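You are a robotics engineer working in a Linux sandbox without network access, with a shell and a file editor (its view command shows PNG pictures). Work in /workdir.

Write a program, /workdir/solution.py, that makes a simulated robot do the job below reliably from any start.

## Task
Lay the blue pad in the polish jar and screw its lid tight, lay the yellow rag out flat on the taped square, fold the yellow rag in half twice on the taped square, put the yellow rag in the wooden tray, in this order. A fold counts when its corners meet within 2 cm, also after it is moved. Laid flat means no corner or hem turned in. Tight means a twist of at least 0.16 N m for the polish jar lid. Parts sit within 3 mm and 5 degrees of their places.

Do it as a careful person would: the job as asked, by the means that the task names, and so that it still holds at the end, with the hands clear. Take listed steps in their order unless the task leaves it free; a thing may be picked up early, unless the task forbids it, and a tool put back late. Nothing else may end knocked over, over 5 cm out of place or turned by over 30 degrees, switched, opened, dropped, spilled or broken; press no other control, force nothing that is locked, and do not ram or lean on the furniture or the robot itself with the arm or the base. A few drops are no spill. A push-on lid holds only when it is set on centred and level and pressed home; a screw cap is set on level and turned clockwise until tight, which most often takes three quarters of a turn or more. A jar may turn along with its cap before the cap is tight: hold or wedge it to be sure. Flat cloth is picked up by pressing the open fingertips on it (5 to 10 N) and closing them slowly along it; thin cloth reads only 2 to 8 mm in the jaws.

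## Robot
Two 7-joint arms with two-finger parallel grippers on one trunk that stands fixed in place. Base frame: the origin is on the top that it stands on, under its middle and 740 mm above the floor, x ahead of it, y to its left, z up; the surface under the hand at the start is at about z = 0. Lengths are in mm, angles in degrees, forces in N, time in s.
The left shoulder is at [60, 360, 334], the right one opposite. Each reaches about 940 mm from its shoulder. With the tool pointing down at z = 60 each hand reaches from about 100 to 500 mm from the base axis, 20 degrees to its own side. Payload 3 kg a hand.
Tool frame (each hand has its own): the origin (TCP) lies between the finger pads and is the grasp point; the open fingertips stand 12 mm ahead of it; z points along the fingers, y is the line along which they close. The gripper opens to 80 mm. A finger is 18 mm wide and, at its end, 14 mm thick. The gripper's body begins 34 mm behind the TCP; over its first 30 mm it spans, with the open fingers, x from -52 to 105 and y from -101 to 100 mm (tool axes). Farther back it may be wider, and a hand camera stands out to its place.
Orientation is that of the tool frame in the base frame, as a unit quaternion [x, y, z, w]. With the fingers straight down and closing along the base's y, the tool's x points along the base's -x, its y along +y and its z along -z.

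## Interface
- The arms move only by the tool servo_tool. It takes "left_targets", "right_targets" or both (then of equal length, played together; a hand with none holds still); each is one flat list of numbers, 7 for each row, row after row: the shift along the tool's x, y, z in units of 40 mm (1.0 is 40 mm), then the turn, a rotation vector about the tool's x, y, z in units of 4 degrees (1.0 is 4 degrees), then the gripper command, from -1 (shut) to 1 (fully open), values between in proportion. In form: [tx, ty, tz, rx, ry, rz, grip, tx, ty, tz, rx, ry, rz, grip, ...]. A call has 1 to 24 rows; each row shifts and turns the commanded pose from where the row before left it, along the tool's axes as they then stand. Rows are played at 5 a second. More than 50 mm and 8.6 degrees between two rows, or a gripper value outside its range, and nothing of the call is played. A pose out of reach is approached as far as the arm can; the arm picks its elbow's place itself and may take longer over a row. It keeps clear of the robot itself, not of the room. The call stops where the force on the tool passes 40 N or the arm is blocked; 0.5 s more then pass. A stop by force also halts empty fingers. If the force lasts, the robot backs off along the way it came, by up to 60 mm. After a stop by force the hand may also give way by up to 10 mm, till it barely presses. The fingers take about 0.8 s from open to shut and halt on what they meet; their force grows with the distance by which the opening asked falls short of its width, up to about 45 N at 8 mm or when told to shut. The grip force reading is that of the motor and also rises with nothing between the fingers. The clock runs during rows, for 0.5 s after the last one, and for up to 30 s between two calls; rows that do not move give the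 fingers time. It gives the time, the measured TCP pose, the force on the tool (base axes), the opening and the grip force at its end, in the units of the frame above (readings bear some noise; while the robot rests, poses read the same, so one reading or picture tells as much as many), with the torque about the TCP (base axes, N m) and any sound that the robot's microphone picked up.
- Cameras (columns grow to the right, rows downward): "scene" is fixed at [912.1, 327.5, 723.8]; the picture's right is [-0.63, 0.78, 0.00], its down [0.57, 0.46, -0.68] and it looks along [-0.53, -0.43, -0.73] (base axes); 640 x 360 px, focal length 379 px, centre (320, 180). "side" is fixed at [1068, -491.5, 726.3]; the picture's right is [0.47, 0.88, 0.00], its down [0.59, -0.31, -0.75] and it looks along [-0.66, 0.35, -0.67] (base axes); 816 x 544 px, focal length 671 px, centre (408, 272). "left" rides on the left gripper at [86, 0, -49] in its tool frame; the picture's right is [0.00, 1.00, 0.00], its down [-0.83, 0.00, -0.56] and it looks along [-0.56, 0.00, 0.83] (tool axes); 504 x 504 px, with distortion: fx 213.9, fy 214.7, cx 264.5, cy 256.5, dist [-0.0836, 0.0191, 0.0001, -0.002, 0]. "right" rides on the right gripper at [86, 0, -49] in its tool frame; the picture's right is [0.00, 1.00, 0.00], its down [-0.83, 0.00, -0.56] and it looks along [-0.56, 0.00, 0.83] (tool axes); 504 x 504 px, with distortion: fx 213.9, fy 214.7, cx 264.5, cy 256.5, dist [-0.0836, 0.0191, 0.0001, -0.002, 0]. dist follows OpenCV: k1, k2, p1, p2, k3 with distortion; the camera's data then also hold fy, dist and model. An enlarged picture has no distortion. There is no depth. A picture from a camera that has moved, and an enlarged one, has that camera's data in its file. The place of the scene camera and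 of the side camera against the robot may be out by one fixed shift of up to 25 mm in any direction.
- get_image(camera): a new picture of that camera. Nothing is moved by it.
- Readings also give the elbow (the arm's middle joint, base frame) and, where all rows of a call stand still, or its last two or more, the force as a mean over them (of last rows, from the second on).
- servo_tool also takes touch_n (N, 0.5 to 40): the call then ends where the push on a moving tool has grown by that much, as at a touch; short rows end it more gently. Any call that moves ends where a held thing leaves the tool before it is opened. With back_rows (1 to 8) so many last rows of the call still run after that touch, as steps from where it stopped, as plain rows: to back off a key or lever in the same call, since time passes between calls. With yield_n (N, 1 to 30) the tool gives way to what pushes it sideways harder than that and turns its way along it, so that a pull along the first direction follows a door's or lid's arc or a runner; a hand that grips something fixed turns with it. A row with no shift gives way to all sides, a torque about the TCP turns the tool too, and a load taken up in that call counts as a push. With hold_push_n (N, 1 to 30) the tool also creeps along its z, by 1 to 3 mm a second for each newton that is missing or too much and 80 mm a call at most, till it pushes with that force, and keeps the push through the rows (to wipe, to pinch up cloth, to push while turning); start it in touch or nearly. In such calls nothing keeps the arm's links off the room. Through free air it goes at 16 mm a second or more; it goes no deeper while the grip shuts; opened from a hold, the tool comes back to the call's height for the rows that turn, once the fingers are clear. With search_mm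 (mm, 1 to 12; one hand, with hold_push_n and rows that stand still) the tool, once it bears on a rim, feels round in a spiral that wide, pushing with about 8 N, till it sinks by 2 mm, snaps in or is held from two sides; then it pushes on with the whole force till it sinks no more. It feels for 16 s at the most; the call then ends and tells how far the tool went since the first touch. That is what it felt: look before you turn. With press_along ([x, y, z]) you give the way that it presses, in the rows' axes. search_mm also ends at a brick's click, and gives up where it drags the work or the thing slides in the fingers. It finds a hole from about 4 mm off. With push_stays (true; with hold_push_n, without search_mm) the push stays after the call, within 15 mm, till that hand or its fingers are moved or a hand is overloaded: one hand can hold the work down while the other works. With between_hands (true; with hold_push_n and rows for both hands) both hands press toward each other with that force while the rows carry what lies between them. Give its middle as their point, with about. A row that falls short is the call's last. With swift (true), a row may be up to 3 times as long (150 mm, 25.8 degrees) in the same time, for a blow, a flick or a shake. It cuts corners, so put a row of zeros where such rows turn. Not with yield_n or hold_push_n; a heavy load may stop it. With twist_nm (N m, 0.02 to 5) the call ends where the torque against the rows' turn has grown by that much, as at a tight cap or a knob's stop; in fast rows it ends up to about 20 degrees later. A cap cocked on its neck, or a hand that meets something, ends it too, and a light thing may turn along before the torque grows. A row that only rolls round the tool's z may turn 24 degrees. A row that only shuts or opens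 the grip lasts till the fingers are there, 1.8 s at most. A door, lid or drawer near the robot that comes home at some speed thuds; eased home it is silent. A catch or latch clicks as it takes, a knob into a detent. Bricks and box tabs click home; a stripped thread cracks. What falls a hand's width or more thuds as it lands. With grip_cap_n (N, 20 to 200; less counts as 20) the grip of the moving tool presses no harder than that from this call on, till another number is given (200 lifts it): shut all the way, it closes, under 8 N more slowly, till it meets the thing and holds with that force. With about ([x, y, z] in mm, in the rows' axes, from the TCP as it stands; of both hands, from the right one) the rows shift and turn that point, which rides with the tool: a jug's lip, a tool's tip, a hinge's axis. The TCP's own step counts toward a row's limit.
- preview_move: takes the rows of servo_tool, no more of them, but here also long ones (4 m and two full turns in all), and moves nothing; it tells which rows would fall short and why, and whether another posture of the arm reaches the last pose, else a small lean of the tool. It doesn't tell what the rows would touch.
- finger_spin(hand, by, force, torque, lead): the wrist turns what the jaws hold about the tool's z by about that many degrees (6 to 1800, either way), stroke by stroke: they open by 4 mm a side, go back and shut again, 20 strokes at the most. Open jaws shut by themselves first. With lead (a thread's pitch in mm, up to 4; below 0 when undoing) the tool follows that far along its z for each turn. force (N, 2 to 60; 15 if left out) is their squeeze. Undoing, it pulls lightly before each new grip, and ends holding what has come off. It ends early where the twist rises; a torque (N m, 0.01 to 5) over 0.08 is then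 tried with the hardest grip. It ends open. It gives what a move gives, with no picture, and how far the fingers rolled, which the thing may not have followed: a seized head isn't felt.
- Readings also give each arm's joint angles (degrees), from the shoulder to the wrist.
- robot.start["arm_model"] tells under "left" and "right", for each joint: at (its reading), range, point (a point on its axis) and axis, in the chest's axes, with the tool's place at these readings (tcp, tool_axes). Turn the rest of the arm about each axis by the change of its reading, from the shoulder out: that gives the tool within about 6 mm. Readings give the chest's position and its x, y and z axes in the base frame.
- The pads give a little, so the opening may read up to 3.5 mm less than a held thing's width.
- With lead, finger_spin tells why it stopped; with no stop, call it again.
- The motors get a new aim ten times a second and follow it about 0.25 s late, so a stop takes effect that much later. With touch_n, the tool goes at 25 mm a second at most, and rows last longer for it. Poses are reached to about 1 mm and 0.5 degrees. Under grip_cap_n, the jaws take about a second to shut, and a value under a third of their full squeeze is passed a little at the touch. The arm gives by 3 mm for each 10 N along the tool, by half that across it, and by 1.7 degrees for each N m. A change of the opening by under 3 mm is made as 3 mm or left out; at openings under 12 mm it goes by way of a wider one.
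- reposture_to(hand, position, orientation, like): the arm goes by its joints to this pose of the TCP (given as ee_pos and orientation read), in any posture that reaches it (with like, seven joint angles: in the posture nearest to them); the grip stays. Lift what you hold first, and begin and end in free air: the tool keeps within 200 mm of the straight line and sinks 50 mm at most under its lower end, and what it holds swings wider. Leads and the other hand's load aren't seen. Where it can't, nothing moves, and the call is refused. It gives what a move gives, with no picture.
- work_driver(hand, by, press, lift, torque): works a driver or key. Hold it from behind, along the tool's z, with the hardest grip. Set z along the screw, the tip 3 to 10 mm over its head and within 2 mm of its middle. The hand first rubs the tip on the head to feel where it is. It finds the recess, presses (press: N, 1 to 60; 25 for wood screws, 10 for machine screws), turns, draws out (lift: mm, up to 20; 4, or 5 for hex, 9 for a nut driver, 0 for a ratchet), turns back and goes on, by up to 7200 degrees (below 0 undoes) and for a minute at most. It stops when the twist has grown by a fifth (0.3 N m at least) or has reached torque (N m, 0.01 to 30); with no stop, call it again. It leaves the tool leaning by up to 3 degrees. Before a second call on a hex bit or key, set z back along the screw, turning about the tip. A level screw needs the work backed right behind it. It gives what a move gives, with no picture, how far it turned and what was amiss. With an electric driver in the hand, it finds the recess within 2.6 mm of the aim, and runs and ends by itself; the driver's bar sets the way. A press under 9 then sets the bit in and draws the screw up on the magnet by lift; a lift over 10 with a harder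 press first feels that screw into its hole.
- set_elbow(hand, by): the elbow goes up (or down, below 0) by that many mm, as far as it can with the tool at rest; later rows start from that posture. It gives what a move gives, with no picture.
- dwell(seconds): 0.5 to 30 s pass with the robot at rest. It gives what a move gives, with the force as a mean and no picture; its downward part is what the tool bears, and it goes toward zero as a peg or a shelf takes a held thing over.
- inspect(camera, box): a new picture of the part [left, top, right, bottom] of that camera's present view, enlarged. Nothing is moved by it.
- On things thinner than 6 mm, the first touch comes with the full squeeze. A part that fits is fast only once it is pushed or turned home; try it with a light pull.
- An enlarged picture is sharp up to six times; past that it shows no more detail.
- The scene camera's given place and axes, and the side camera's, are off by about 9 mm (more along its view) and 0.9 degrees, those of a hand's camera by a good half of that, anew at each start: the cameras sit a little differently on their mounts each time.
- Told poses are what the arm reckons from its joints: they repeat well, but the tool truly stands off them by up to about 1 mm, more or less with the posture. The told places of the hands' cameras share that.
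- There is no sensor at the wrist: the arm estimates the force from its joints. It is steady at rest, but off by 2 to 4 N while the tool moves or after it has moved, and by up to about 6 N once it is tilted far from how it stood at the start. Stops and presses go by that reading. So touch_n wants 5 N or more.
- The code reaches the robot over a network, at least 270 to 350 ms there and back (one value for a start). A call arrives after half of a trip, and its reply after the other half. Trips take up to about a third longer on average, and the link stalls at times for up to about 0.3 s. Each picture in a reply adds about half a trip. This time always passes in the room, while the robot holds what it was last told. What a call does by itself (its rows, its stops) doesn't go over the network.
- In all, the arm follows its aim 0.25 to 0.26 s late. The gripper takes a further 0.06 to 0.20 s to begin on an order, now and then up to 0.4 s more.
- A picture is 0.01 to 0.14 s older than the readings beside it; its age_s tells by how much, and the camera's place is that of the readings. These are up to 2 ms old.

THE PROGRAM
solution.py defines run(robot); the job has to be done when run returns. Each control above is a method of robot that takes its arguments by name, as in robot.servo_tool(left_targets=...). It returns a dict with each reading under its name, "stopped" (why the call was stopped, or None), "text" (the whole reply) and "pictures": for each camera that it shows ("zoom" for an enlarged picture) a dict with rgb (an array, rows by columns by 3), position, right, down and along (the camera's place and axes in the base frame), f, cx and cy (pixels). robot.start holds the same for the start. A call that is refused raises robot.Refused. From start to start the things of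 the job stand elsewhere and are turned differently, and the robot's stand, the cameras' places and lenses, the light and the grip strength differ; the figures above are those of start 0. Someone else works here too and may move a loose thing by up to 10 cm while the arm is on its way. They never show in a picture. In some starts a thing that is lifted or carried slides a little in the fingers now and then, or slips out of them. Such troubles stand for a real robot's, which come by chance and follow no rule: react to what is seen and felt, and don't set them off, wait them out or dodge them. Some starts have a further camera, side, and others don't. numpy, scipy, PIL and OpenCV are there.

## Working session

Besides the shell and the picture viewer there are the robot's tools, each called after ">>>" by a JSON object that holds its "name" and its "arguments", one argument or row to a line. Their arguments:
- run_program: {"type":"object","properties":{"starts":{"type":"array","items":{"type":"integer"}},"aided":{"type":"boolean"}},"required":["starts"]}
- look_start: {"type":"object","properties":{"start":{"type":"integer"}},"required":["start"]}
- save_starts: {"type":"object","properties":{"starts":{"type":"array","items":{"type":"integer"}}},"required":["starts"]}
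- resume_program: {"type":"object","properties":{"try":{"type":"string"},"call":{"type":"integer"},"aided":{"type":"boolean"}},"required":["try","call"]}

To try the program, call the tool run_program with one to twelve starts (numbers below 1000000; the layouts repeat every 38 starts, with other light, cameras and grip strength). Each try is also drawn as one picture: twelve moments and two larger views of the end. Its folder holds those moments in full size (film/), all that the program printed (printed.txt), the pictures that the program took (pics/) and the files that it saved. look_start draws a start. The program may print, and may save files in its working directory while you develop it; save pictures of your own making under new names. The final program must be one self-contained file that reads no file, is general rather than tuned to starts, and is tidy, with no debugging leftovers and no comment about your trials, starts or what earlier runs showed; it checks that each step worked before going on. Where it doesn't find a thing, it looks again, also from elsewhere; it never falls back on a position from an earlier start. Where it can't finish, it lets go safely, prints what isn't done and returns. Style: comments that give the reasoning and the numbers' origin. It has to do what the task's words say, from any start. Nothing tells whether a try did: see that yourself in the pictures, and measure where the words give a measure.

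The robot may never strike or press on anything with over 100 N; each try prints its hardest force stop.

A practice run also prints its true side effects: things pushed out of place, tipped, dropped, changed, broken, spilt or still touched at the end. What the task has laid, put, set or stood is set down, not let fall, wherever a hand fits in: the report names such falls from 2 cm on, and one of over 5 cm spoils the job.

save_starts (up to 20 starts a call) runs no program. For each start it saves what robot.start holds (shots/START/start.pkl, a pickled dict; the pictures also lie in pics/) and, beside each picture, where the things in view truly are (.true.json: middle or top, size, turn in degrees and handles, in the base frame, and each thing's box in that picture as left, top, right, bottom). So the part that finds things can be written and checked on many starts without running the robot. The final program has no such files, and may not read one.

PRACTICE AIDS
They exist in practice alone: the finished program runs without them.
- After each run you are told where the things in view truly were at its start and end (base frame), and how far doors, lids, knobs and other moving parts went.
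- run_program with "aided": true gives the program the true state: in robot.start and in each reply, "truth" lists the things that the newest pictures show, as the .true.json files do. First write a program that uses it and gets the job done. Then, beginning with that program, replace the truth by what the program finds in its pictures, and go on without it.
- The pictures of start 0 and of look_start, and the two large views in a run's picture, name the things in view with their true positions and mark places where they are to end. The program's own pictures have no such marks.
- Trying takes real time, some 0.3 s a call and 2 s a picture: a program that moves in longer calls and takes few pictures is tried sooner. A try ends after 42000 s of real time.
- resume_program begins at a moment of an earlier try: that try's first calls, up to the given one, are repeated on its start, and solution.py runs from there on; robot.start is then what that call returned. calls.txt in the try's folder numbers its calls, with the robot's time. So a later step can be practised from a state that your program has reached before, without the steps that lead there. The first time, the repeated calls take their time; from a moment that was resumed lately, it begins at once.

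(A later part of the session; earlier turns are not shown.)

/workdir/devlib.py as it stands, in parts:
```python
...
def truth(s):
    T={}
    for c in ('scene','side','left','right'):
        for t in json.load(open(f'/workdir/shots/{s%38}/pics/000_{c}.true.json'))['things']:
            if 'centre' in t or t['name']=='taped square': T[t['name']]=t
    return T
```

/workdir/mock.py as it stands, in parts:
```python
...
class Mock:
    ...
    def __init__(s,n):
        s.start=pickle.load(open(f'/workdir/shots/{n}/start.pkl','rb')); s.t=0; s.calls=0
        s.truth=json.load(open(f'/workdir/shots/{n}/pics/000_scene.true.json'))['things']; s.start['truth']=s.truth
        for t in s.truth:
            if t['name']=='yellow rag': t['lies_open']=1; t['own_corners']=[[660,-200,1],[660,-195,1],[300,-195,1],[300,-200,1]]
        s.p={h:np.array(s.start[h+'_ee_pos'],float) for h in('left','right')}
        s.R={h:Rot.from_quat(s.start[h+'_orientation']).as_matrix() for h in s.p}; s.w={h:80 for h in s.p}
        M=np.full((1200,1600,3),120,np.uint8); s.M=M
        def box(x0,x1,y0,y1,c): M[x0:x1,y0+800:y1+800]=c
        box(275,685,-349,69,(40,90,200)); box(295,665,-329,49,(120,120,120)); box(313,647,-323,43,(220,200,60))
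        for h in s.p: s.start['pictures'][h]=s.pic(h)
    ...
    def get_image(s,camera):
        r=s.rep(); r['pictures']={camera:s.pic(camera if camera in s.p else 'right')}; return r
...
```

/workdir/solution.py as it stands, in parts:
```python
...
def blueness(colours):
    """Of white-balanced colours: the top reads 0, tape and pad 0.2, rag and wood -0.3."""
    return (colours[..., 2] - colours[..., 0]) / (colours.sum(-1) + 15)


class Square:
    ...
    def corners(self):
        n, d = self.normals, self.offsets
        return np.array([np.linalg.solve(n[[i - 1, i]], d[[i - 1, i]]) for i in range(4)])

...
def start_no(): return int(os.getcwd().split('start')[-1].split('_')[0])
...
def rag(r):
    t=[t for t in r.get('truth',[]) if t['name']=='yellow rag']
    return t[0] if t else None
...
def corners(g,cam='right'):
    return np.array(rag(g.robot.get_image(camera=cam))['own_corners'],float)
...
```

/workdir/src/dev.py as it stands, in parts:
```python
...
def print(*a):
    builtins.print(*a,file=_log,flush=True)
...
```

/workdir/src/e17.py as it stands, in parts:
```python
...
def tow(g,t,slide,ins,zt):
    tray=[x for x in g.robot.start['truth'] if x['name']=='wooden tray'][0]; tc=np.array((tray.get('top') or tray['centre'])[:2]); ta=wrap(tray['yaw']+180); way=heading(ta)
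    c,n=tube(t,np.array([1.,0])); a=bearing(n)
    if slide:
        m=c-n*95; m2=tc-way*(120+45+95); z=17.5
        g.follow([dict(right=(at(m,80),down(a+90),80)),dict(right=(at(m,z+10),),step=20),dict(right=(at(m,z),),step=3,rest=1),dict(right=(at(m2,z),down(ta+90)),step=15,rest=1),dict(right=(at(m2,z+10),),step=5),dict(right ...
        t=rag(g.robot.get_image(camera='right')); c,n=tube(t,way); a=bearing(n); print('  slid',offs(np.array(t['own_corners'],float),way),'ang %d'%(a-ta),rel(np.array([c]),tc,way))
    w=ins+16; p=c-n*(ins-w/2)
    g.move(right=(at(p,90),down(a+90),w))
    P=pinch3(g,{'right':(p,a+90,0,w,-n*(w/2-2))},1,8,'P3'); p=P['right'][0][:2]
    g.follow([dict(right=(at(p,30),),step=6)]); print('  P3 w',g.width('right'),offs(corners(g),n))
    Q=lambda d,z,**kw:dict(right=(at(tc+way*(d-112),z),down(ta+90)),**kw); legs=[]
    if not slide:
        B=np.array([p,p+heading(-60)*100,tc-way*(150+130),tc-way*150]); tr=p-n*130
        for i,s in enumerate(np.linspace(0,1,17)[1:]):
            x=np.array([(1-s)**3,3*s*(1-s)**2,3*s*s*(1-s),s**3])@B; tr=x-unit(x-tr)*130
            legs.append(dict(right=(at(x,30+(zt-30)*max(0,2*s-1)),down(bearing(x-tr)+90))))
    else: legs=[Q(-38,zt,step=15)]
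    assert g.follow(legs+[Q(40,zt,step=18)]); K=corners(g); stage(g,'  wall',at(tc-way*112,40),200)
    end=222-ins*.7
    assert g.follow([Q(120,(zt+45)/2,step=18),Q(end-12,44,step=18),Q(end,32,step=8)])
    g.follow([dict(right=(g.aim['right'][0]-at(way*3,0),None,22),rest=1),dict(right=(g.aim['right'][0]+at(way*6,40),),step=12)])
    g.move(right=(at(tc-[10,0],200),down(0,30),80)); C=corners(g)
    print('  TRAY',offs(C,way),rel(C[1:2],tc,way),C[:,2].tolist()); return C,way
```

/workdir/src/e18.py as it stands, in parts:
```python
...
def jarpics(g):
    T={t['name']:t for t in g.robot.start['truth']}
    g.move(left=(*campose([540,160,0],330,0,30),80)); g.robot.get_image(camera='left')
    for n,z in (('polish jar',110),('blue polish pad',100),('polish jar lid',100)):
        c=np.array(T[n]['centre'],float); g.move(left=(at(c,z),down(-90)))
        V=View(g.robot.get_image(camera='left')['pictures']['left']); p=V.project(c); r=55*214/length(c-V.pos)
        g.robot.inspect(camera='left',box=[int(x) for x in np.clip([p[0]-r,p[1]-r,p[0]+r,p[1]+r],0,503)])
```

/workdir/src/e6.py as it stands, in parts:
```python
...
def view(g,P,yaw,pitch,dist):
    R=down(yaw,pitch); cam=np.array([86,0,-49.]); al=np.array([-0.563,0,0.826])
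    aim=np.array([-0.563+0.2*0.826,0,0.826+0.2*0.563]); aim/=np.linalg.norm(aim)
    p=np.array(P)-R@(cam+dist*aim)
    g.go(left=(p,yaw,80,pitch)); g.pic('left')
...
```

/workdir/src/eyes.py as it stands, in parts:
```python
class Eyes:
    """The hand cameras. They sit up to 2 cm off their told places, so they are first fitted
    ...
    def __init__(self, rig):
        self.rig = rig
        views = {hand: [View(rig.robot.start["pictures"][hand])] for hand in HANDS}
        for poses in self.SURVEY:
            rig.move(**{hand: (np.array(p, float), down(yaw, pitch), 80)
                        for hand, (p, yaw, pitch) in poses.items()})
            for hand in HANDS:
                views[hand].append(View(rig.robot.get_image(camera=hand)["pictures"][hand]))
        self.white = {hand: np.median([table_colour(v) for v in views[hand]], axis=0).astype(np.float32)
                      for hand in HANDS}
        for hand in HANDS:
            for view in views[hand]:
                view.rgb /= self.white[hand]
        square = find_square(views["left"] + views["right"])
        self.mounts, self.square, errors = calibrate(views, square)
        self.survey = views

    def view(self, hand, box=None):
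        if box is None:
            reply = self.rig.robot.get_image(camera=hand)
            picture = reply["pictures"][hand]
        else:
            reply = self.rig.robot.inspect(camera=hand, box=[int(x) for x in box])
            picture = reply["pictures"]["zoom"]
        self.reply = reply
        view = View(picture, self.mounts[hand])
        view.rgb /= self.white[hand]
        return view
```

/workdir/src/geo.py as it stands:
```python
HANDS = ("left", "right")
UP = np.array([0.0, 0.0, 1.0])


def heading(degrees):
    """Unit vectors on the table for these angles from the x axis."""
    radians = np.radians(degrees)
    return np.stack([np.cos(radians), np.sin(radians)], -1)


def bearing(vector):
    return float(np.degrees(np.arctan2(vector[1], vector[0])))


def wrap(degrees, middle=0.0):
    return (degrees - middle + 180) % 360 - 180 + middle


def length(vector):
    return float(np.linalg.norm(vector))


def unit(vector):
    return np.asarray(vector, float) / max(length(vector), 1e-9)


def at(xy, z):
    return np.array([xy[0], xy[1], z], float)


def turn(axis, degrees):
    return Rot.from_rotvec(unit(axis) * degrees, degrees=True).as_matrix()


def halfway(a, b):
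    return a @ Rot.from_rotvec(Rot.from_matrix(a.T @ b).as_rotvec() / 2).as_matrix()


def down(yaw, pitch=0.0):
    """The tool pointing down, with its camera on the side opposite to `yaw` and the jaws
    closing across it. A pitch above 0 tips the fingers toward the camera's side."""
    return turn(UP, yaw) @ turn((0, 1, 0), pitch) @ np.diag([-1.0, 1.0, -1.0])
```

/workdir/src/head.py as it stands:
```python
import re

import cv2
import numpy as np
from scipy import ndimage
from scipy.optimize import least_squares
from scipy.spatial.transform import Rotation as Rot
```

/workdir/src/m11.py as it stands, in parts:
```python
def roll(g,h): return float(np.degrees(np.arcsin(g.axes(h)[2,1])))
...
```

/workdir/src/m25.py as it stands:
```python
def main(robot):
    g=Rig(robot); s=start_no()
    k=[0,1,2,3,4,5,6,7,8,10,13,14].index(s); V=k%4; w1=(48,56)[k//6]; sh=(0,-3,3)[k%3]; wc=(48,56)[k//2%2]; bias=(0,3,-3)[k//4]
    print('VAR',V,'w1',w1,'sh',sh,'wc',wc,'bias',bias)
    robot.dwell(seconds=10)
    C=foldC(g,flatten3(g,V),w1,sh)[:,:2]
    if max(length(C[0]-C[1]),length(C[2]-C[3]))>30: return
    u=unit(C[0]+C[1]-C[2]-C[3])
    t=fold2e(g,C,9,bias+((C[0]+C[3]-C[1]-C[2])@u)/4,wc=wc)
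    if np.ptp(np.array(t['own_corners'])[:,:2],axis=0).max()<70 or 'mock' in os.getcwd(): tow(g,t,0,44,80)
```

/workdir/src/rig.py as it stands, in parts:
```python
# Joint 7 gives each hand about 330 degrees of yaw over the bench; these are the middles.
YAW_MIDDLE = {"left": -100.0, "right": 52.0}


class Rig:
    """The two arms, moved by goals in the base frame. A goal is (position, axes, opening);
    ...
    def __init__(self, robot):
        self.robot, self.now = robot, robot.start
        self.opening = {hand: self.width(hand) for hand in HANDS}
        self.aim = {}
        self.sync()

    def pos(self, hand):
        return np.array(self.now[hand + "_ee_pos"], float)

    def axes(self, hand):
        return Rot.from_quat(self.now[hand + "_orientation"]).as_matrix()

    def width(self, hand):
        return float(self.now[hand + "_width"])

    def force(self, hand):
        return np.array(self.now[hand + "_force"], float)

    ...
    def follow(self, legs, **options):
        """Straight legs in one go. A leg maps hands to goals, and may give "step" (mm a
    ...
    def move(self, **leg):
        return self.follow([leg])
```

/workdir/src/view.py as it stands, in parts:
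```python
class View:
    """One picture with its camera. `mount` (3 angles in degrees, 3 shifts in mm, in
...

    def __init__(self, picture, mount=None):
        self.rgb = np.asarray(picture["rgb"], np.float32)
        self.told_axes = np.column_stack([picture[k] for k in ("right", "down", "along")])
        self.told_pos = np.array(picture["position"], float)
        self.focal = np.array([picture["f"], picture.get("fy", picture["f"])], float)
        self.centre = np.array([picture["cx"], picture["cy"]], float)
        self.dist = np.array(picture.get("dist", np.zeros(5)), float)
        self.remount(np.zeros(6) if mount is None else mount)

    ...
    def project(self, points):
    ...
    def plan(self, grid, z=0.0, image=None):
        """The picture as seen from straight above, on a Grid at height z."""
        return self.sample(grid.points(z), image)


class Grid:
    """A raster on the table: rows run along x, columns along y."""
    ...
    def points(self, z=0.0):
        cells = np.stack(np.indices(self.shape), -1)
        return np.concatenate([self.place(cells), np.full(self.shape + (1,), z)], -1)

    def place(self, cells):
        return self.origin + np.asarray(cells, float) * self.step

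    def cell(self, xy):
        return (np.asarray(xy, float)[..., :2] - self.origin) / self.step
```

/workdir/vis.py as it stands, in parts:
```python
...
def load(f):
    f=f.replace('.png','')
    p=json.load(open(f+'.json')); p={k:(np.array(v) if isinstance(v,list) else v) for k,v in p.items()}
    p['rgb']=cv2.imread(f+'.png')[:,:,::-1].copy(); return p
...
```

View /tmp/a.png

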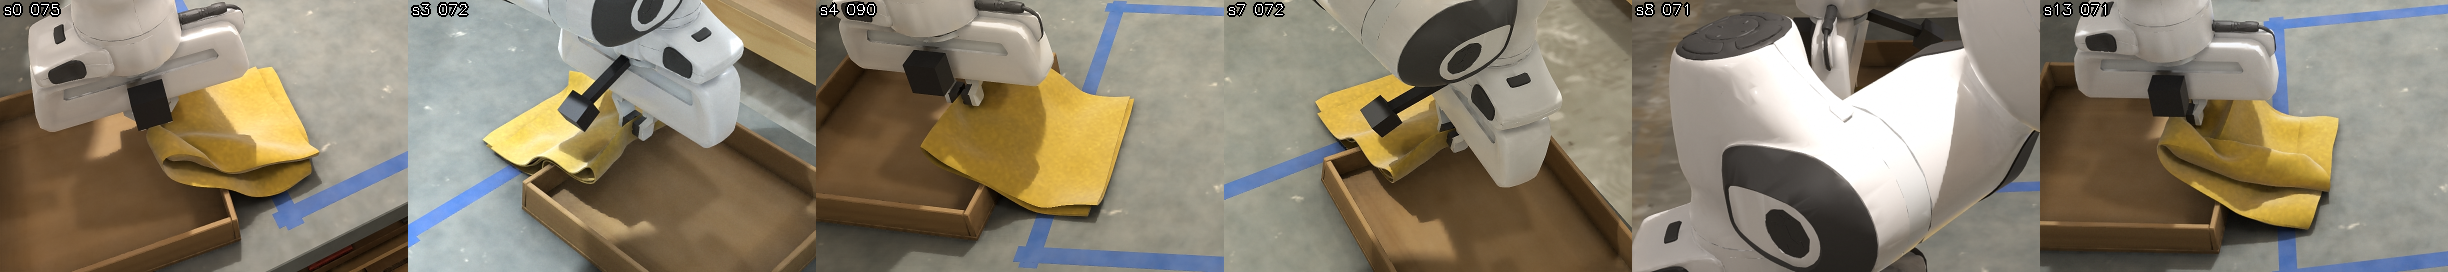

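```bash
cd /workdir; python - <<'E'
import json,pickle,numpy as np,cv2
from PIL import Image
exec(open('src/head.py').read()+open('src/geo.py').read()+open('src/view.py').read())
ims=[]
for n in range(38):
    T={}
    for cam in('scene','side','left','right'):
        try:
            for t in json.load(open(f'shots/{n}/pics/000_{cam}.true.json'))['things']: T.setdefault(t['name']+('c' if 'centre' in t else ''),t)
        except FileNotFoundError: pass
    sq=T['taped square']; r=T['yellow ragc']; j=T['polish jarc']; l=T['polish jar lidc']; p=T['blue polish padc']; b=T['polish boardc']; tr=T['wooden tray']
    f=lambda t:'%d,%d,%d t%d'%(*t['centre'],t.get('tilt',0))
    print(n,'sq',sq['top'][:2],sq['yaw'],'c3',r['own_corners'][3][:2],'jar',f(j),'pad',f(p),'lid',f(l),'board',b['centre'][:2],b['yaw'],'tray',tr['top'][:2],tr['yaw'])
    if sq['top'][:2]!=[480,-140] or n<2:
        S=pickle.load(open(f'shots/{n}/start.pkl','rb')); V=View(S['pictures']['scene']); G=Grid((480,-150),(350,550),3)
        P=V.plan(G)[::-1,::-1].clip(0,255).astype('u1').copy(); cv2.putText(P,str(n),(2,12),0,.5,(255,0,0)); y=int(G.shape[0]-1-G.cell([705,0])[0]); P[y,::4]=(255,0,0); ims.append(P)
while len(ims)%4: ims.append(ims[0]*0)
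Image.fromarray(np.vstack([np.hstack(ims[i:i+4]) for i in range(0,len(ims),4)])).save('/tmp/a.png')
E
```

```text
0 sq [480.0, -140.0] 90.0 c3 [334.0, -226.0] jar 467,188,38 t0 pad 542,163,20 t0 lid 649,168,16 t20 board [542.0, 163.0] 161.0 tray [545.0, -499.0] 83.0
1 sq [480.0, -140.0] 90.0 c3 [334.0, -226.0] jar 427,193,38 t0 pad 635,179,15 t31 lid 605,108,15 t18 board [504.0, 171.0] 164.0 tray [479.0, -508.0] 102.0
2 sq [480.0, -140.0] 90.0 c3 [334.0, -226.0] jar 461,175,38 t0 pad 541,166,20 t0 lid 622,178,19 t0 board [541.0, 166.0] 174.0 tray [473.0, -491.0] 90.0
3 sq [480.0, -140.0] 90.0 c3 [334.0, -226.0] jar 451,167,38 t0 pad 530,159,20 t0 lid 632,188,16 t20 board [530.0, 159.0] 174.0 tray [524.0, -503.0] 92.0
4 sq [480.0, -140.0] 90.0 c3 [334.0, -226.0] jar 424,187,38 t0 pad 504,177,20 t0 lid 605,199,17 t23 board [504.0, 177.0] 173.0 tray [534.0, -507.0] 85.0
5 sq [480.0, -140.0] 90.0 c3 [334.0, -226.0] jar 460,180,38 t0 pad 537,157,20 t0 lid 650,158,15 t19 board [537.0, 157.0] 164.0 tray [474.0, -490.0] 93.0
6 sq [480.0, -140.0] 90.0 c3 [334.0, -226.0] jar 465,148,38 t0 pad 541,171,20 t0 lid 646,196,19 t0 board [541.0, 171.0] -163.0 tray [526.0, -499.0] 98.0
7 sq [480.0, -140.0] 90.0 c3 [334.0, -226.0] jar 433,179,38 t0 pad 513,178,20 t0 lid 633,178,18 t24 board [513.0, 178.0] 180.0 tray [570.0, -493.0] 87.0
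8 sq [480.0, -140.0] 90.0 c3 [334.0, -226.0] jar 427,191,38 t0 pad 506,181,20 t0 lid 618,124,14 t15 board [506.0, 181.0] 173.0 tray [561.0, -490.0] 86.0
9 sq [480.0, -190.0] 90.0 c3 [334.0, -276.0] jar 483,136,38 t0 pad 561,116,20 t0 lid 617,62,19 t0 board [561.0, 116.0] 166.0 tray [489.0, -533.0] 89.0
10 sq [480.0, -140.0] 90.0 c3 [334.0, -226.0] jar 503,168,38 t0 pad 583,175,20 t0 lid 662,182,19 t0 board [583.0, 175.0] -175.0 tray [567.0, -492.0] 91.0
11 sq [430.0, -140.0] 90.0 c3 [284.0, -226.0] jar 447,170,38 t0 pad 527,161,20 t0 lid 599,118,19 t0 board [527.0, 161.0] 173.0 tray [515.0, -494.0] 86.0
12 sq [430.0, -140.0] 90.0 c3 [284.0, -226.0] jar 427,194,38 t0 pad 505,175,20 t0 lid 603,127,17 t23 board [505.0, 175.0] 166.0 tray [465.0, -496.0] 97.0
13 sq [480.0, -140.0] 90.0 c3 [334.0, -226.0] jar 629,94,33 t21 pad 534,183,20 t0 lid 662,181,14 t16 board [534.0, 183.0] 163.0 tray [498.0, -505.0] 80.0
14 sq [480.0, -140.0] 90.0 c3 [334.0, -226.0] jar 446,176,38 t0 pad 526,166,20 t0 lid 610,171,19 t0 board [526.0, 166.0] 172.0 tray [477.0, -493.0] 93.0
15 sq [480.0, -140.0] 90.0 c3 [334.0, -226.0] jar 438,193,38 t0 pad 518,190,20 t0 lid 641,180,16 t21 board [518.0, 190.0] 178.0 tray [556.0, -505.0] 103.0
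16 sq [480.0, -140.0] 90.0 c3 [334.0, -226.0] jar 477,158,38 t0 pad 635,120,20 t0 lid 662,192,15 t18 board [557.0, 153.0] 176.0 tray [498.0, -504.0] 96.0
17 sq [480.0, -140.0] 90.0 c3 [334.0, -226.0] jar 470,143,38 t0 pad 547,165,20 t0 lid 624,187,19 t0 board [547.0, 165.0] -164.0 tray [581.0, -489.0] 90.0
18 sq [480.0, -140.0] 90.0 c3 [334.0, -226.0] jar 482,151,38 t0 pad 562,148,20 t0 lid 651,192,17 t22 board [562.0, 148.0] 178.0 tray [570.0, -506.0] 91.0
19 sq [480.0, -140.0] 90.0 c3 [334.0, -226.0] jar 482,174,38 t0 pad 562,169,20 t0 lid 662,123,15 t19 board [562.0, 169.0] 176.0 tray [505.0, -503.0] 90.0
20 sq [480.0, -140.0] 90.0 c3 [334.0, -226.0] jar 425,186,38 t0 pad 504,174,20 t0 lid 625,175,16 t21 board [504.0, 174.0] 171.0 tray [559.0, -497.0] 87.0
21 sq [480.0, -140.0] 90.0 c3 [334.0, -226.0] jar 443,187,38 t0 pad 522,172,20 t0 lid 641,181,15 t18 board [522.0, 172.0] 170.0 tray [536.0, -491.0] 87.0
22 sq [480.0, -140.0] 90.0 c3 [334.0, -226.0] jar 458,165,38 t0 pad 538,161,20 t0 lid 608,135,19 t0 board [538.0, 161.0] 178.0 tray [516.0, -505.0] 77.0
23 sq [480.0, -140.0] 90.0 c3 [334.0, -226.0] jar 458,177,38 t0 pad 538,170,20 t0 lid 641,178,19 t0 board [538.0, 170.0] 175.0 tray [545.0, -497.0] 93.0
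24 sq [480.0, -140.0] 90.0 c3 [334.0, -226.0] jar 444,184,38 t0 pad 523,170,20 t0 lid 629,195,15 t19 board [523.0, 170.0] 170.0 tray [526.0, -500.0] 94.0
25 sq [480.0, -140.0] 90.0 c3 [334.0, -226.0] jar 471,166,38 t0 pad 550,160,20 t0 lid 648,122,17 t23 board [550.0, 160.0] 176.0 tray [554.0, -508.0] 81.0
26 sq [480.0, -140.0] 90.0 c3 [334.0, -226.0] jar 460,150,38 t0 pad 606,103,17 t37 lid 646,195,15 t17 board [540.0, 150.0] -180.0 tray [504.0, -506.0] 93.0
27 sq [480.0, -140.0] 90.0 c3 [334.0, -226.0] jar 482,161,38 t0 pad 562,156,20 t0 lid 663,136,19 t0 board [562.0, 156.0] 176.0 tray [511.0, -491.0] 85.0
28 sq [480.0, -140.0] 90.0 c3 [334.0, -226.0] jar 453,180,38 t0 pad 531,161,20 t0 lid 629,163,19 t0 board [531.0, 161.0] 166.0 tray [518.0, -503.0] 93.0
29 sq [480.0, -140.0] 90.0 c3 [334.0, -226.0] jar 435,179,38 t0 pad 514,164,20 t0 lid 619,161,19 t0 board [514.0, 164.0] 170.0 tray [528.0, -496.0] 86.0
30 sq [480.0, -140.0] 90.0 c3 [334.0, -226.0] jar 448,160,38 t0 pad 528,153,20 t0 lid 609,125,19 t0 board [528.0, 153.0] 175.0 tray [521.0, -495.0] 87.0
31 sq [480.0, -140.0] 90.0 c3 [334.0, -226.0] jar 462,161,38 t0 pad 542,159,20 t0 lid 655,151,19 t0 board [542.0, 159.0] 178.0 tray [496.0, -509.0] 97.0
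32 sq [480.0, -190.0] 90.0 c3 [334.0, -276.0] jar 495,133,38 t0 pad 575,128,20 t0 lid 652,77,17 t22 board [575.0, 128.0] 177.0 tray [515.0, -547.0] 83.0
33 sq [430.0, -140.0] 90.0 c3 [284.0, -226.0] jar 455,160,38 t0 pad 535,152,20 t0 lid 610,159,19 t0 board [535.0, 152.0] 174.0 tray [482.0, -485.0] 88.0
34 sq [480.0, -140.0] 90.0 c3 [334.0, -226.0] jar 465,153,38 t0 pad 641,123,20 t0 lid 662,200,14 t15 board [545.0, 155.0] -179.0 tray [560.0, -496.0] 83.0
35 sq [480.0, -140.0] 90.0 c3 [334.0, -226.0] jar 468,154,38 t0 pad 548,147,20 t0 lid 652,112,17 t22 board [548.0, 147.0] 175.0 tray [497.0, -493.0] 85.0
36 sq [480.0, -140.0] 90.0 c3 [334.0, -226.0] jar 444,168,38 t0 pad 523,158,20 t0 lid 644,131,17 t22 board [523.0, 158.0] 173.0 tray [468.0, -499.0] 88.0
37 sq [480.0, -190.0] 90.0 c3 [334.0, -276.0] jar 485,113,38 t0 pad 565,108,20 t0 lid 665,104,19 t0 board [565.0, 108.0] 177.0 tray [467.0, -553.0] 85.0
```

View /tmp/a.png

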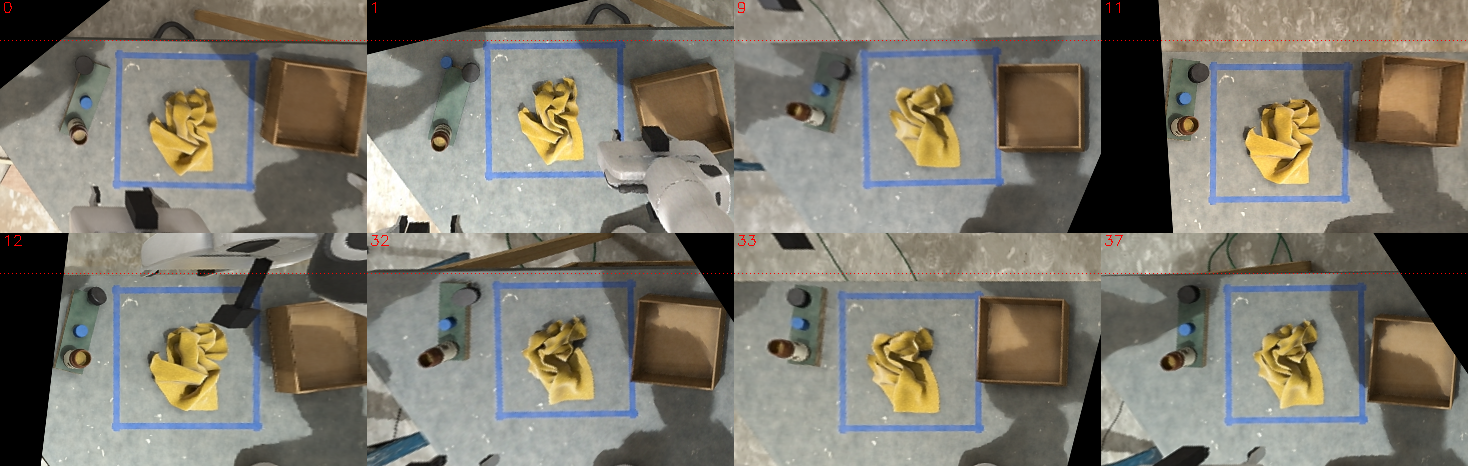

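```bash
cd /workdir; mkdir -p old && cp -r src old/src_034 && python - <<'E'
import re
def sub(f,a,b):
    s=open(f).read(); assert a in s,(f,a); open(f,'w').write(s.replace(a,b,1))
open('src/geo.py','a').write('''

def across(vector):
    """The vector turned a quarter turn to the left."""
    return np.array([-vector[1], vector[0]])


class Frame:
    """A frame on the bench top, given by its place and yaw in the base frame."""

    def __init__(self, origin=(0, 0), yaw=0.0):
        self.origin, self.yaw = at(origin, 0), yaw

    def axes(self, axes):
        return turn(UP, -self.yaw) @ np.asarray(axes, float)

    def point(self, point):
        return self.axes(np.asarray(point, float) - self.origin)


''')
sub('src/view.py','def __init__(self, picture, mount=None):','def __init__(self, picture, mount=None, frame=Frame()):')
sub('src/view.py','self.told_axes = np.column_stack([picture[k] for k in ("right", "down", "along")])','self.told_axes = frame.axes(np.column_stack([picture[k] for k in ("right", "down", "along")]))')
sub('src/view.py','self.told_pos = np.array(picture["position"], float)','self.told_pos = frame.point(picture["position"])')
sub('src/rig.py','''        self.robot, self.now = robot, robot.start
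''','''        self.robot, self.now, self.frame = robot, robot.start, Frame()
''')
sub('src/rig.py','''    def pos(self, hand):
        return np.array(self.now[hand + "_ee_pos"], float)

    def axes(self, hand):
        return Rot.from_quat(self.now[hand + "_orientation"]).as_matrix()
''','''    def work_in(self, frame):
        """From now on, poses count in this frame instead of the base frame."""
        self.frame = frame
        self.aim = {hand: (frame.point(pos), frame.axes(axes)) for hand, (pos, axes) in self.aim.items()}

    def pos(self, hand):
        return self.frame.point(self.now[hand + "_ee_pos"])

    def axes(self, hand):
        return self.frame.axes(Rot.from_quat(self.now[hand + "_orientation"]).as_matrix())

    def reaches(self, hand, xy):
        """Whether the hand gets down to the top here while it points straight down."""
        shoulder = self.frame.point([60, 360 if hand == "left" else -360, 0])
        return NEAREST < length(xy - shoulder[:2]) < FARTHEST
''')
sub('src/rig.py','return np.array(self.now[hand + "_force"], float)','return self.frame.axes(self.now[hand + "_force"])')
sub('src/rig.py','''"right": 52.0}
''','''"right": 52.0}
# Distances from the shoulder at which the elbow is folded right in, and nearly straight.
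NEAREST, FARTHEST = 270, 790
''')
sub('src/eyes.py','''        self.survey = views
''','''        self.survey = views
        rig.work_in(Frame(self.square.centre, self.square.yaw))
''')
sub('src/eyes.py','view = View(picture, self.mounts[hand])','view = View(picture, self.mounts[hand], self.rig.frame)')
E
cat > src/ragsee.py <<'E'
def yellowness(colours):
    """The rag reads 0.13; the top, the tape, the wood and the green board read about 0."""
    red, green, blue = np.moveaxis(colours, -1, 0)
    return np.minimum(2 * green - red - blue, (red - blue) / 2) / (red + green + blue + 15)


def woodiness(colours):
    """1 for the tray's brown, 0 for the grey top, the tape and the rag."""
    return np.clip((-blueness(colours) - 0.08) / 0.08, 0, 1) * (yellowness(colours) < 0.06)


class Outline:
    """The rag's outline in a picture from above, on a grid of 1 mm."""

    def __init__(self, view, grid, z=2.0):
        yellow = cv2.GaussianBlur(yellowness(view.plan(grid, z)), (0, 0), 1.0)
        # The edge lies at about half the rag's value; the core keeps stray specks out.
        core = ndimage.binary_opening(yellow > 0.075, iterations=2)
        mask = (yellow > 0.055) & ndimage.binary_dilation(core, iterations=12)
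        contours, _ = cv2.findContours(mask.astype(np.uint8), cv2.RETR_EXTERNAL, cv2.CHAIN_APPROX_NONE)
        contour = max(contours, key=cv2.contourArea, default=np.zeros((1, 1, 2), np.int32))
        self.mask = cv2.drawContours(np.zeros(grid.shape, np.uint8), [contour], 0, 1, -1)
        self.grid, self.points = grid, grid.place(contour[:, 0, ::-1])
        self.area = float(self.mask.sum())
        self.centre = grid.place(np.argwhere(self.mask).mean(axis=0))
        self.yaw = wrap(4 * cv2.minAreaRect(self.points.astype(np.float32))[2]) / 4
        # Counter-clockwise: far left, near left, near right, far right.
        diagonals = heading(self.yaw + np.array([45, 135, 225, 315]))
        self.corners = self.points[(self.points @ diagonals.T).argmax(axis=0)]
        # Sides 0 to 3 (left, near, right, far) each run from the corner of that number.
        self.sides = np.linalg.norm(np.roll(self.corners, -1, axis=0) - self.corners, axis=1)

    def depths(self, a, b, half):
        """How far the edge lies inside the line from a to b, within `half` of its middle."""
        along = unit(b - a)
        offsets = self.points - (a + b) / 2
        depth = offsets[np.abs(offsets @ along) < half] @ across(along)
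        return np.r_[depth[np.abs(depth) < 70], 0]

    def bulge(self, side):
        """How far a side strays from straight."""
        a, b = self.corners[side], self.corners[(side + 1) % 4]
        return float(np.abs(self.depths(a, b, 0.4 * self.sides[side])).max())

    def middle(self, side, inset=0.0):
        """The middle of a side, moved in by `inset`, and the way inward."""
        a, b = self.corners[side], self.corners[(side + 1) % 4]
        inward = across(unit(b - a))
        return (a + b) / 2 + (np.median(self.depths(a, b, 25)) + inset) * inward, inward

    def tips(self):
        """Where the outline comes to a point: (place, way inward, angle). The angle is the
        share of a disc around the point that the rag covers."""
        radius = 30
        offsets = np.indices((2 * radius + 1,) * 2) - radius
        disc = (np.hypot(*offsets) <= radius).astype(np.float32)
        rows, columns = np.round(self.grid.cell(self.points)).astype(int).T
        cover, x, y = (cv2.filter2D(self.mask.astype(np.float32), -1, kernel)[rows, columns]
                       for kernel in (disc, *(disc * offsets).astype(np.float32)))
        angles = 360 * cover / disc.sum()
        found = []
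        for i in np.argsort(angles):
            if angles[i] < 150 and all(length(self.points[i] - tip[0]) > 40 for tip in found):
                found.append((self.points[i], unit([x[i], y[i]]), float(angles[i])))
        return found


def find_tray(view, around):
    """(middle, yaw, fit) of the tray's rim: the square with wood just inside its edge and
    none just outside. The fit is 1 when that holds all round."""
    grid = Grid(around, 360, 2)
    wood = woodiness(view.plan(grid, TRAY_RIM)).astype(np.float32)
    offsets = np.moveaxis(np.indices((141, 141)) - 70, 0, -1) * grid.step
    best = (-1.0, None, None)
    for yaw in np.arange(-45, 45, 1.5):
        out = np.abs(offsets @ heading([yaw, yaw + 90]).T).max(axis=-1) - TRAY_SIDE / 2
        inside, outside = (out > -10) & (out < 0), (out > 0) & (out < 10)
        fit = cv2.filter2D(wood, -1, (inside / inside.sum() - outside / outside.sum()).astype(np.float32))
        if fit.max() > best[0]:
            best = (float(fit.max()), grid.place(np.unravel_index(fit.argmax(), fit.shape)), float(yaw))
    return best[1], best[2], best[0]


E
cat > src/const.py <<'E'

# Sizes in mm, measured in pictures of the things.
RAG_SIDES = (376, 332)
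TRAY_SIDE, TRAY_RIM = 240, 40

E
cat > src/rag.py <<'E'
class Rag:
    """Flattening, folding and putting away, in the frame of the taped square."""

    HELD = 1.5  # empty jaws read 0, the thinnest tuft about 2 mm

    def __init__(self, rig, eyes):
        self.rig, self.eyes = rig, eyes
        self.length, self.width = RAG_SIDES  # along x and y, as it lies

    def look(self, z=2.0):
        self.rig.move(right=(np.array([0.0, 30, 340]), down(90, 30), 80),
                      left=(np.array([-60.0, 360, 300]), down(-60), 80))
        outline = Outline(self.eyes.view("right"), Grid((0, -20), 320), z)
        seen(self, outline)  #dev
        return outline

    def holds(self, *hands):
        return all(self.rig.width(hand) > self.HELD for hand in hands)

    def pinch(self, grips, z, creep=None):
        """Sets the open fingers down and closes them slowly. `grips` maps hands to (place,
        yaw, opening). The hands move by `creep` while they close."""
        rig = self.rig
        widest = max(opening for _, _, opening in grips.values())
        creep = np.zeros(2) if creep is None else creep

        def leg(height, limit=80, **options):
            return dict({hand: (at(xy + creep * (1 - min(limit / opening, 1)), height), down(yaw),
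                                min(limit, opening)) for hand, (xy, yaw, opening) in grips.items()}, **options)

        for attempt in range(3):
            # A row that also moves lasts 0.2 s, so a slight bob sets the closing speed.
            closing = [leg(z + 0.15 * (-1) ** i, limit) for i, limit in enumerate([*np.arange(widest - 8, 11, -8), 0])]
            if rig.follow([leg(26, step=20, rest=3 * (attempt > 0)), leg(19, step=4), leg(z, step=1, rest=1), *closing]):
                return True
            z += 0.8
        return False

    def pick(self, grips, z):
        """Pinches, and again a little deeper with any hand that comes up empty."""
        rig = self.rig
        rig.move(**{hand: (at(xy, 110), down(yaw), opening) for hand, (xy, yaw, opening) in grips.items()})
        rig.move(**{hand: (at(xy, 60),) for hand, (xy, _, _) in grips.items()})
        for attempt in range(3):
            self.pinch(grips, z - 0.8 * attempt)
            rig.follow([dict({hand: (at(xy, 19.5), None, 0) for hand, (xy, _, _) in grips.items()}, step=2.5)])
            print("   pick", *["%s w%.1f" % (h[0], rig.width(h)) for h in grips])  #dev
            grips = {hand: grip for hand, grip in grips.items() if not self.holds(hand)}
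            if not grips:
                return True
        return False

    def let_go(self, opening=50):
        rig = self.rig
        rig.follow([dict({hand: (None, None, opening) for hand in HANDS}, rest=2),
                    {hand: (rig.aim[hand][0] + [0, 0, 90],) for hand in HANDS}])

    def best_tips(self, outline):
        """The two tips that most likely are neighbouring corners, as grips for both hands."""
        best = (np.inf, None)
        tips = outline.tips()
        print("  tips", [(t[0].astype(int).tolist(), int(bearing(t[1])), int(t[2])) for t in tips])  #dev
        for left, right in itertools.permutations(tips, 2):
            grips = {hand: (tip + 17 * inward, wrap(bearing(inward), YAW_MIDDLE[hand]), 70)
                     for hand, (tip, inward, _) in zip(HANDS, (left, right))}
            apart = grips["left"][0] - grips["right"][0]
            if apart[1] < 140 or length(apart) < 190 or not all(
                    self.rig.reaches(hand, xy) and abs(yaw - YAW_MIDDLE[hand]) < 160
                    for hand, (xy, yaw, _) in grips.items()):
                continue
            span = length(left[0] - right[0])
            cost = max(left[2], 90) + max(right[2], 90) - 0.3 * min(span, min(RAG_SIDES))
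            if (outline.centre - left[0]) @ across(right[0] - left[0]) < 0:
                cost += 40
            if np.abs(outline.depths(left[0], right[0], 0.4 * span)).max() < 20:
                cost -= 80 * any(abs(span - side) < 15 for side in RAG_SIDES)
            if cost < best[0]:
                best = (cost, grips)
        return best[1]

    def spread(self, outline):
        rig = self.rig
        grips = self.best_tips(outline)
        print("  grips", [(g[0].astype(int).tolist(), int(g[1])) for g in grips.values()])  #dev
        if not self.pick(grips, 12.8):
            return self.let_go()
        half = min(length(grips["left"][0] - grips["right"][0]), 280) / 2

        def leg(x, z, lean=0, pitch=0, **options):
            return dict({hand: (np.array([x, side * half, z]), turn((0, 1, 0), -lean) @ down(-45 * side, pitch))
                         for hand, side in zip(HANDS, (1, -1))}, **options)

        rig.follow([dict({hand: (rig.aim[hand][0] + [0, 0, 50],) for hand in HANDS}, step=25),
                    leg(120, 370, step=35, rest=1)])
        half = 190
        rig.follow([leg(120, 370, step=2)], touch_n=8)
        half = length(rig.pos("left") - rig.pos("right")) / 2 - VAR["slack"]
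        print("  taut", round(2 * half + 2 * VAR["slack"]), rig.force("left"), rig.force("right"), rig.width("left"), rig.width("right"))  #dev
        zr = VAR["zr"]; xr = -176 + 0.6 * (zr - 15)
        rig.follow([leg(120, 370), leg(270, 370, 25, step=30, rest=2), leg(270, 300, 25, step=25, rest=1),
                    leg(160, 290, step=25), leg(xr + 22, zr + 20, 0, 28, step=30), leg(xr, zr, 0, 28, step=10)])
        print("  laid", rig.width("left"), rig.width("right"))  #dev
        self.let_go(60)

    def smooth(self, outline):
        """Presses on the two near corners and draws them to their places."""
        def leg(corners, z, **options):
            return dict({hand: (at(xy + [19, -22 * side], z), down(0, 22), 0)
                         for hand, side, xy in zip(HANDS, (1, -1), corners)}, **options)

        now = outline.corners[1:3]
        goal = np.array([[-self.length / 2, side * (self.width / 2 + 3)] for side in (1, -1)])
        self.rig.follow([leg(now, 110), leg(now, 60), leg(now, 26, step=15), leg(now, 19, step=4),
                         leg(now, 14.5, step=1.5), leg(goal, 14.5, step=5, rest=1), leg(goal, 22, step=4),
                         leg(goal, 110)])

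    def fold_first(self, outline):
        rig = self.rig
        grips = {hand: (xy, bearing(inward), VAR["w1"])
                 for hand, (xy, inward) in zip(HANDS, (outline.middle(1, 14), outline.middle(3, 14)))}
        if not self.pick(grips, 11.6):
            return self.let_go()
        half = length(grips["left"][0] - grips["right"][0]) / 2
        hang = self.width / 2 + 2

        def leg(y, z, **options):
            return dict(left=(np.array([-half, y, z]), down(0)), right=(np.array([half, y, z]), down(180)), **options)

        end = hang - 118
        rig.follow([dict({hand: (at(xy, hang + 32),) for hand, (xy, _, _) in grips.items()}, step=25),
                    leg(0, hang + 32, step=25), leg(-92, hang + 20, step=30, rest=3)])
        truth(self, "hang1")  #dev
        rig.follow([leg(-180, hang + 12, step=48), leg(-145, hang - 21, step=49), leg(-100, hang - 40, step=49),
                    leg(end - 25, 30, step=25), leg(end, 22, step=12)])
        rig.follow([dict({hand: (None, None, 36) for hand in HANDS}, rest=1), leg(end, 77, step=20), leg(end, 130)])

    def fold_second(self, outline):
        rig = self.rig
        crease, _ = outline.middle(0, VAR["inset"])
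        hem, way = outline.middle(2, 21)
        yaw = bearing(way)
        print("  crease", crease, "hem", hem, "yaw %.1f" % yaw, formula(self))  #dev
        rig.move(right=(at(hem - way * 60, 130), down(yaw), 44), left=(at(crease + way * 60, 130), down(yaw + 180), 56))
        rig.move(right=(at(hem, 85),), left=(at(crease, 60),))
        self.pinch({"left": (crease, yaw + 180, 56)}, 12.2)
        out = ["wc%.1f" % rig.width("left")]  #dev

        def pull(by, z, opening=None, **options):
            return dict(left=(at(crease + way * by, 44),), right=(at(hem + way * (by + 2), z), None, opening), **options)

        d = VAR["pull"]
        rig.follow([pull(0, 85, step=8), pull(8, 85, step=8, rest=1)])
        out.append(gather(self, "seed w%.1f" % rig.width("left"), way))  #dev
        rig.follow([pull(8, 25, step=15), pull(d, 25, step=6, rest=1)])
        out.append(gather(self, "guide", way))  #dev
        rig.follow([pull(d + 2, 25, 32), pull(d + 4, 25, 20), pull(d + 6, 25, 0), dict(rest=3)])
        out.append(gather(self, "w%.1f" % rig.width("right"), way))  #dev
        print("  G", " | ".join(out))  #dev
        if not self.holds(*HANDS):
            return self.let_go()
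        crease, hem = crease + way * (d + 6), hem + way * (d + 6)
        half, hang = length(crease - hem) / 2, self.length / 2 - 21

        def leg(x, z, roll=0, **options):
            lean, deeper = turn((0, 1, 0), roll), np.array([12, 0, 0] if roll else [0, 0, 12])
            return dict(left=(np.array([x, 30 + half, z]), lean @ down(-90)),
                        right=(np.array([x, 30 - half, z]) - deeper, lean @ down(90)), **options)

        rig.follow([dict(left=(at(crease, 55),), right=(at(hem, 43),), step=10, rest=1),
                    dict(left=(at(crease, hang + 35),), right=(at(hem, hang + 23),), step=25),
                    leg(-47, hang + 50, step=25, rest=3)])
        truth(self, "hang2")  #dev
        rig.follow([leg(-135, hang + 28, step=48), leg(-100, hang - 5, step=49), leg(-55, hang - 26, step=49),
                    leg(hang - 103, 40.5, 30, step=25), leg(hang - 75, 32.5, 30, step=12)])
        rig.follow([dict({hand: (None, None, 30) for hand in HANDS}, rest=1), leg(hang - 40, 62.5, 30, step=15),
                    leg(hang - 40, 130, 30)])

    def put_away(self):
        rig = self.rig
        outline = self.look(6.0)
        rig.move(right=(np.array([30.0, -300, 340]),))
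        tray, yaw, fit = find_tray(self.eyes.view("right"), (30, -350))
        print("  tray", tray, yaw, "%.2f" % fit, true_tray(self))  #dev
        way = heading(yaw - 90)
        closeup(self, outline.corners[2])  #dev
        edge, inward = outline.middle(3)
        inset = VAR["ins"]
        opening = inset + 16
        spot = edge + inward * (inset - opening / 2)
        rig.move(right=(at(spot, 90), down(bearing(inward) - 90), opening))
        self.pinch({"right": (spot, bearing(inward) - 90, opening)}, 14.3, inward * (opening / 2 - 2))
        start = rig.aim["right"][0][:2]
        rig.move(right=(at(start, 30),), step=6)
        truth(self, "P3 w%.1f" % rig.width("right"), -inward)  #dev
        curve = np.array([start, start + heading(-60) * 100, tray - way * 280, tray - way * 150])
        tail, legs, high = start + inward * 130, [], VAR["zt"]
        for s in np.linspace(0, 1, 17)[1:]:
            xy = np.array([(1 - s) ** 3, 3 * s * (1 - s) ** 2, 3 * s * s * (1 - s), s ** 3]) @ curve
            tail = xy - unit(xy - tail) * 130
            legs.append(dict(right=(at(xy, 30 + (high - 30) * max(0, 2 * s - 1)), down(bearing(xy - tail) + 90))))

        def leg(d, z, opening=None, **options):
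            return dict(right=(at(tray + way * d, z), down(yaw), opening), **options)

        end = 110 - 0.7 * inset
        rig.follow(legs + [leg(-72, high, step=18), leg(8, (high + 45) / 2, step=18), leg(end - 12, 44, step=18),
                           leg(end, 32, step=8)])
        rig.follow([leg(end - 3, 32, 22, rest=1), leg(end + 6, 72, step=12)])
        rig.move(right=(at(tray + [0, 30], 300), down(60, 30), 80))
        truth(self, "TRAY", way, tray)  #dev
        o = Outline(self.eyes.view("right"), Grid(tray, 200), 10); closeup(self, o.corners[1], 6, -45)  #dev


E
cat > src/dev2.py <<'E'
np.set_printoptions(precision=0, suppress=True, linewidth=200)
VAR={}
def lst(a): return str(np.round(a).astype(int).tolist()).replace(' ','')
def TC(job,fresh=True,cam='right'):
    r=job.rig.robot.get_image(camera=cam) if fresh else job.eyes.reply
    t=rag(r)
    if not t and fresh: t=rag(job.rig.robot.get_image(camera='scene'))
    return (np.array([job.rig.frame.point(c) for c in t['own_corners']]),t) if t else (None,None)
def offs(C,u):
    v=across(u); D=(C[:,:2]-C[1,:2])@np.array([u,v]).T
    return 'u'+lst(D[:,0])+' v'+lst(D[:,1])+' max %d'%max(length(a-b) for a in C for b in C)
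def describe(C,t,u=np.array([1.,0])):
    d=lambda i,j:length(C[i]-C[j]); big=max(d(i,j) for i in range(4) for j in range(4))
    if big<110: return offs(C,u)+' z'+lst(C[:,2])+' top %d'%t['top_z']
    if max(d(0,1),d(2,3))<80: return 'half far'+lst((C[0]-C[1])[:2])+' near'+lst((C[3]-C[2])[:2])+' z'+lst(C[:,2])+' top %d'%t['top_z']
    return lst(C)+' sides'+lst([d(1,2),d(2,3),d(3,0),d(0,1)])+' top %d open %.2f'%(t['top_z'],t['lies_open'])
def seen(job,o):
    C,t=TC(job,False); job.C=C
    print('SEEN t%d'%job.rig.now['time'],lst(o.corners),'sides',lst(o.sides),'bulge',lst([o.bulge(i) for i in range(4)]),'A%.1f'%(o.area/1e3))
    if t: print('  true',describe(C,t))
def truth(job,tag,u=np.array([1.,0]),o=None):
    C,t=TC(job)
    if t: print('  '+tag,describe(C,t,u),lst([(C[1,:2]-o)@u,(C[1,:2]-o)@across(u)]) if o is not None else '')
def formula(job):
    C=job.C
    if C is None: return ''
    C=C[:,:2]; u=unit(C[0]+C[1]-C[2]-C[3]); return 'formula'+lst(C.mean(0)+across(u)*156.5)+lst(C.mean(0)+across(u)*17.5)
def gather(job,tag,v):
    K,t=TC(job); u=-across(v)
    if not t: return tag
    return '%s %d/%d f%d n%d sk%d'%(tag,376-length(K[0]-K[3]),372-length(K[1]-K[2]),(K[1]-K[0])[:2]@u,(K[3]-K[2])[:2]@u,(K[2]+K[3]-K[0]-K[1])[:2]@v/2)
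def true_tray(job):
    T=[x for x in job.eyes.reply.get('truth',[]) if x['name']=='wooden tray']
    return (lst(job.rig.frame.point(T[0].get('top') or T[0]['centre'])[:2]),T[0]['yaw']-90) if T else ''
def closeup(job,c,z0=0,yaw=45):
    import json
    job.rig.move(right=(at(c,130),down(yaw,-10),80)); job.rig.move(right=(at(c,65+z0*3),down(yaw,-10),80))
    V=job.eyes.view('right'); p=V.project(at(c,4+z0)+at(heading(yaw),0)*10)
    V=job.eyes.view('right',np.clip([p[0]-85,p[1]-85,p[0]+85,p[1]+85],0,503)); C,t=TC(job,False)
    G=Grid(c,70,.25); n=len([f for f in os.listdir('.') if f.startswith('close')])
    np.savez_compressed('close%d.npz'%n,img=V.plan(G,4+z0).clip(0,255).astype('u1'),C=C if t else 0,c=c,cam=V.pos,z=4+z0)
    job.rig.move(right=(at(c,130),))
def run(robot):
    try: main(robot)
    except Exception:
        import traceback; print(traceback.format_exc())
E
cat > src/m26.py <<'E'
STARTS=[0,1,2,3,4,5,6,7,8,9,11,12]
def main(robot):
    k=STARTS.index(start_no())
    VAR.update(zr=(28,45,60)[k%3],slack=(2,6)[k//6],w1=(56,52)[k%2],inset=(9,7)[k//2%2],pull=(32,36)[k//3%2],ins=(28,33)[k//4%2],zt=80)
    print('VAR',*['%s=%s'%x for x in VAR.items()])
    g=Rig(robot); e=Eyes(g); r=Rag(g,e)
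    r.spread(r.look(10)); o=r.look()
    for i in range(2):
        err=np.abs(o.sides-[376,332,376,332])
        if err.max()<8 and max(o.bulge(j) for j in range(4))<10: break
        if err[3]<12 and o.area>105e3: print('smooth'); r.smooth(o)
        else: print('again'); r.spread(o)
        o=r.look()
    if o.area<112e3: return
    r.fold_first(o); o=r.look(4)
    if o.area>68e3 and 'mock' not in os.getcwd(): return
    r.fold_second(o); r.put_away()
E
sed -i 's/^import re$/import itertools\nimport re/' src/head.py
cat > b.sh <<'E'
#!/bin/bash
# b.sh part... : dev build with the common parts
cd /workdir; F=""; for n in head const geo view tape rig eyes ragsee rag dev dev2 "$@"; do F="$F src/$n.py"; done; cat $F > solution.py; python mock.py ${M:-0}; tail -${T:-3} /tmp/mock_start${M:-0}/log.txt | cut -c1-170
E
T=40 ./b.sh m26
```

```text
mock ok 94 calls 199 s
VAR zr=28 slack=2 w1=56 inset=9 pull=32 ins=28 zt=80
SEEN t11 [[163,178],[-163,178],[-163,-178],[162,-179]] sides [326,356,325,357] bulge [1,1,1,2] A117.5
  true half far[0,-5] near[0,-5] z[1,1,1,1] top 62
  tips [([-163, 178], -43, 97), ([163, 178], -136, 97), ([-162, -179], 46, 97), ([163, -178], 136, 97)]
  grips [([-150, 166], -43), ([-150, -166], 46)]
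   pick l w3.0 r w3.0
  taut 380 [0. 0. 0.] [0. 0. 0.] 3.0 3.0
  laid 3.0 3.0
SEEN t43 [[166,182],[-166,182],[-166,-181],[165,-182]] sides [332,363,331,364] bulge [0,1,1,2] A121.8
  true half far[0,-5] near[0,-5] z[1,1,1,1] top 62
again
  tips [([-166, 182], -45, 93), ([166, 182], -135, 93), ([165, -182], 132, 99), ([-165, -182], 47, 99)]
  grips [([-153, 169], -45), ([-153, -169], 47)]
   pick l w3.0 r w3.0
  taut 380 [0. 0. 0.] [0. 0. 0.] 3.0 3.0
  laid 3.0 3.0
SEEN t76 [[166,182],[-166,182],[-166,-181],[165,-182]] sides [332,363,331,364] bulge [0,1,1,2] A121.8
  true half far[0,-5] near[0,-5] z[1,1,1,1] top 62
again
  tips [([-166, 182], -45, 93), ([166, 182], -135, 93), ([165, -182], 132, 99), ([-165, -182], 47, 99)]
  grips [([-153, 169], -45), ([-153, -169], 47)]
   pick l w3.0 r w3.0
  taut 380 [0. 0. 0.] [0. 0. 0.] 3.0 3.0
  laid 3.0 3.0
SEEN t109 [[166,182],[-166,182],[-166,-181],[165,-182]] sides [332,363,331,364] bulge [0,1,1,2] A121.8
  true half far[0,-5] near[0,-5] z[1,1,1,1] top 62
   pick l w3.0 r w3.0
  hang1 half far[0,-5] near[0,-5] z[1,1,1,1] top 62 
SEEN t133 [[165,181],[-165,181],[-165,-181],[165,-181]] sides [330,362,330,362] bulge [0,1,0,1] A120.5
  true half far[0,-5] near[0,-5] z[1,1,1,1] top 62
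  crease [  0. 172.] hem [   0. -160.] yaw 90.0 formula[1,100][1,-39]
  G wc3.0 | seed w3.0 15/11 f0 n0 sk0 | guide 15/11 f0 n0 sk0 | w3.0 15/11 f0 n0 sk0
  hang2 half far[0,-5] near[0,-5] z[1,1,1,1] top 62 
SEEN t160 [[165,179],[-164,180],[-165,-179],[164,-180]] sides [329,359,329,359] bulge [2,1,2,1] A119.7
  true half far[0,-5] near[0,-5] z[1,1,1,1] top 62
  tray [  14. -184.] -45.0 0.00 ('[66,-358]', -7.0)
  P3 w3.0 half far[0,-5] near[0,-5] z[1,1,1,1] top 62 
  TRAY half far[0,-5] near[0,-5] z[1,1,1,1] top 62 [-209,26]
```

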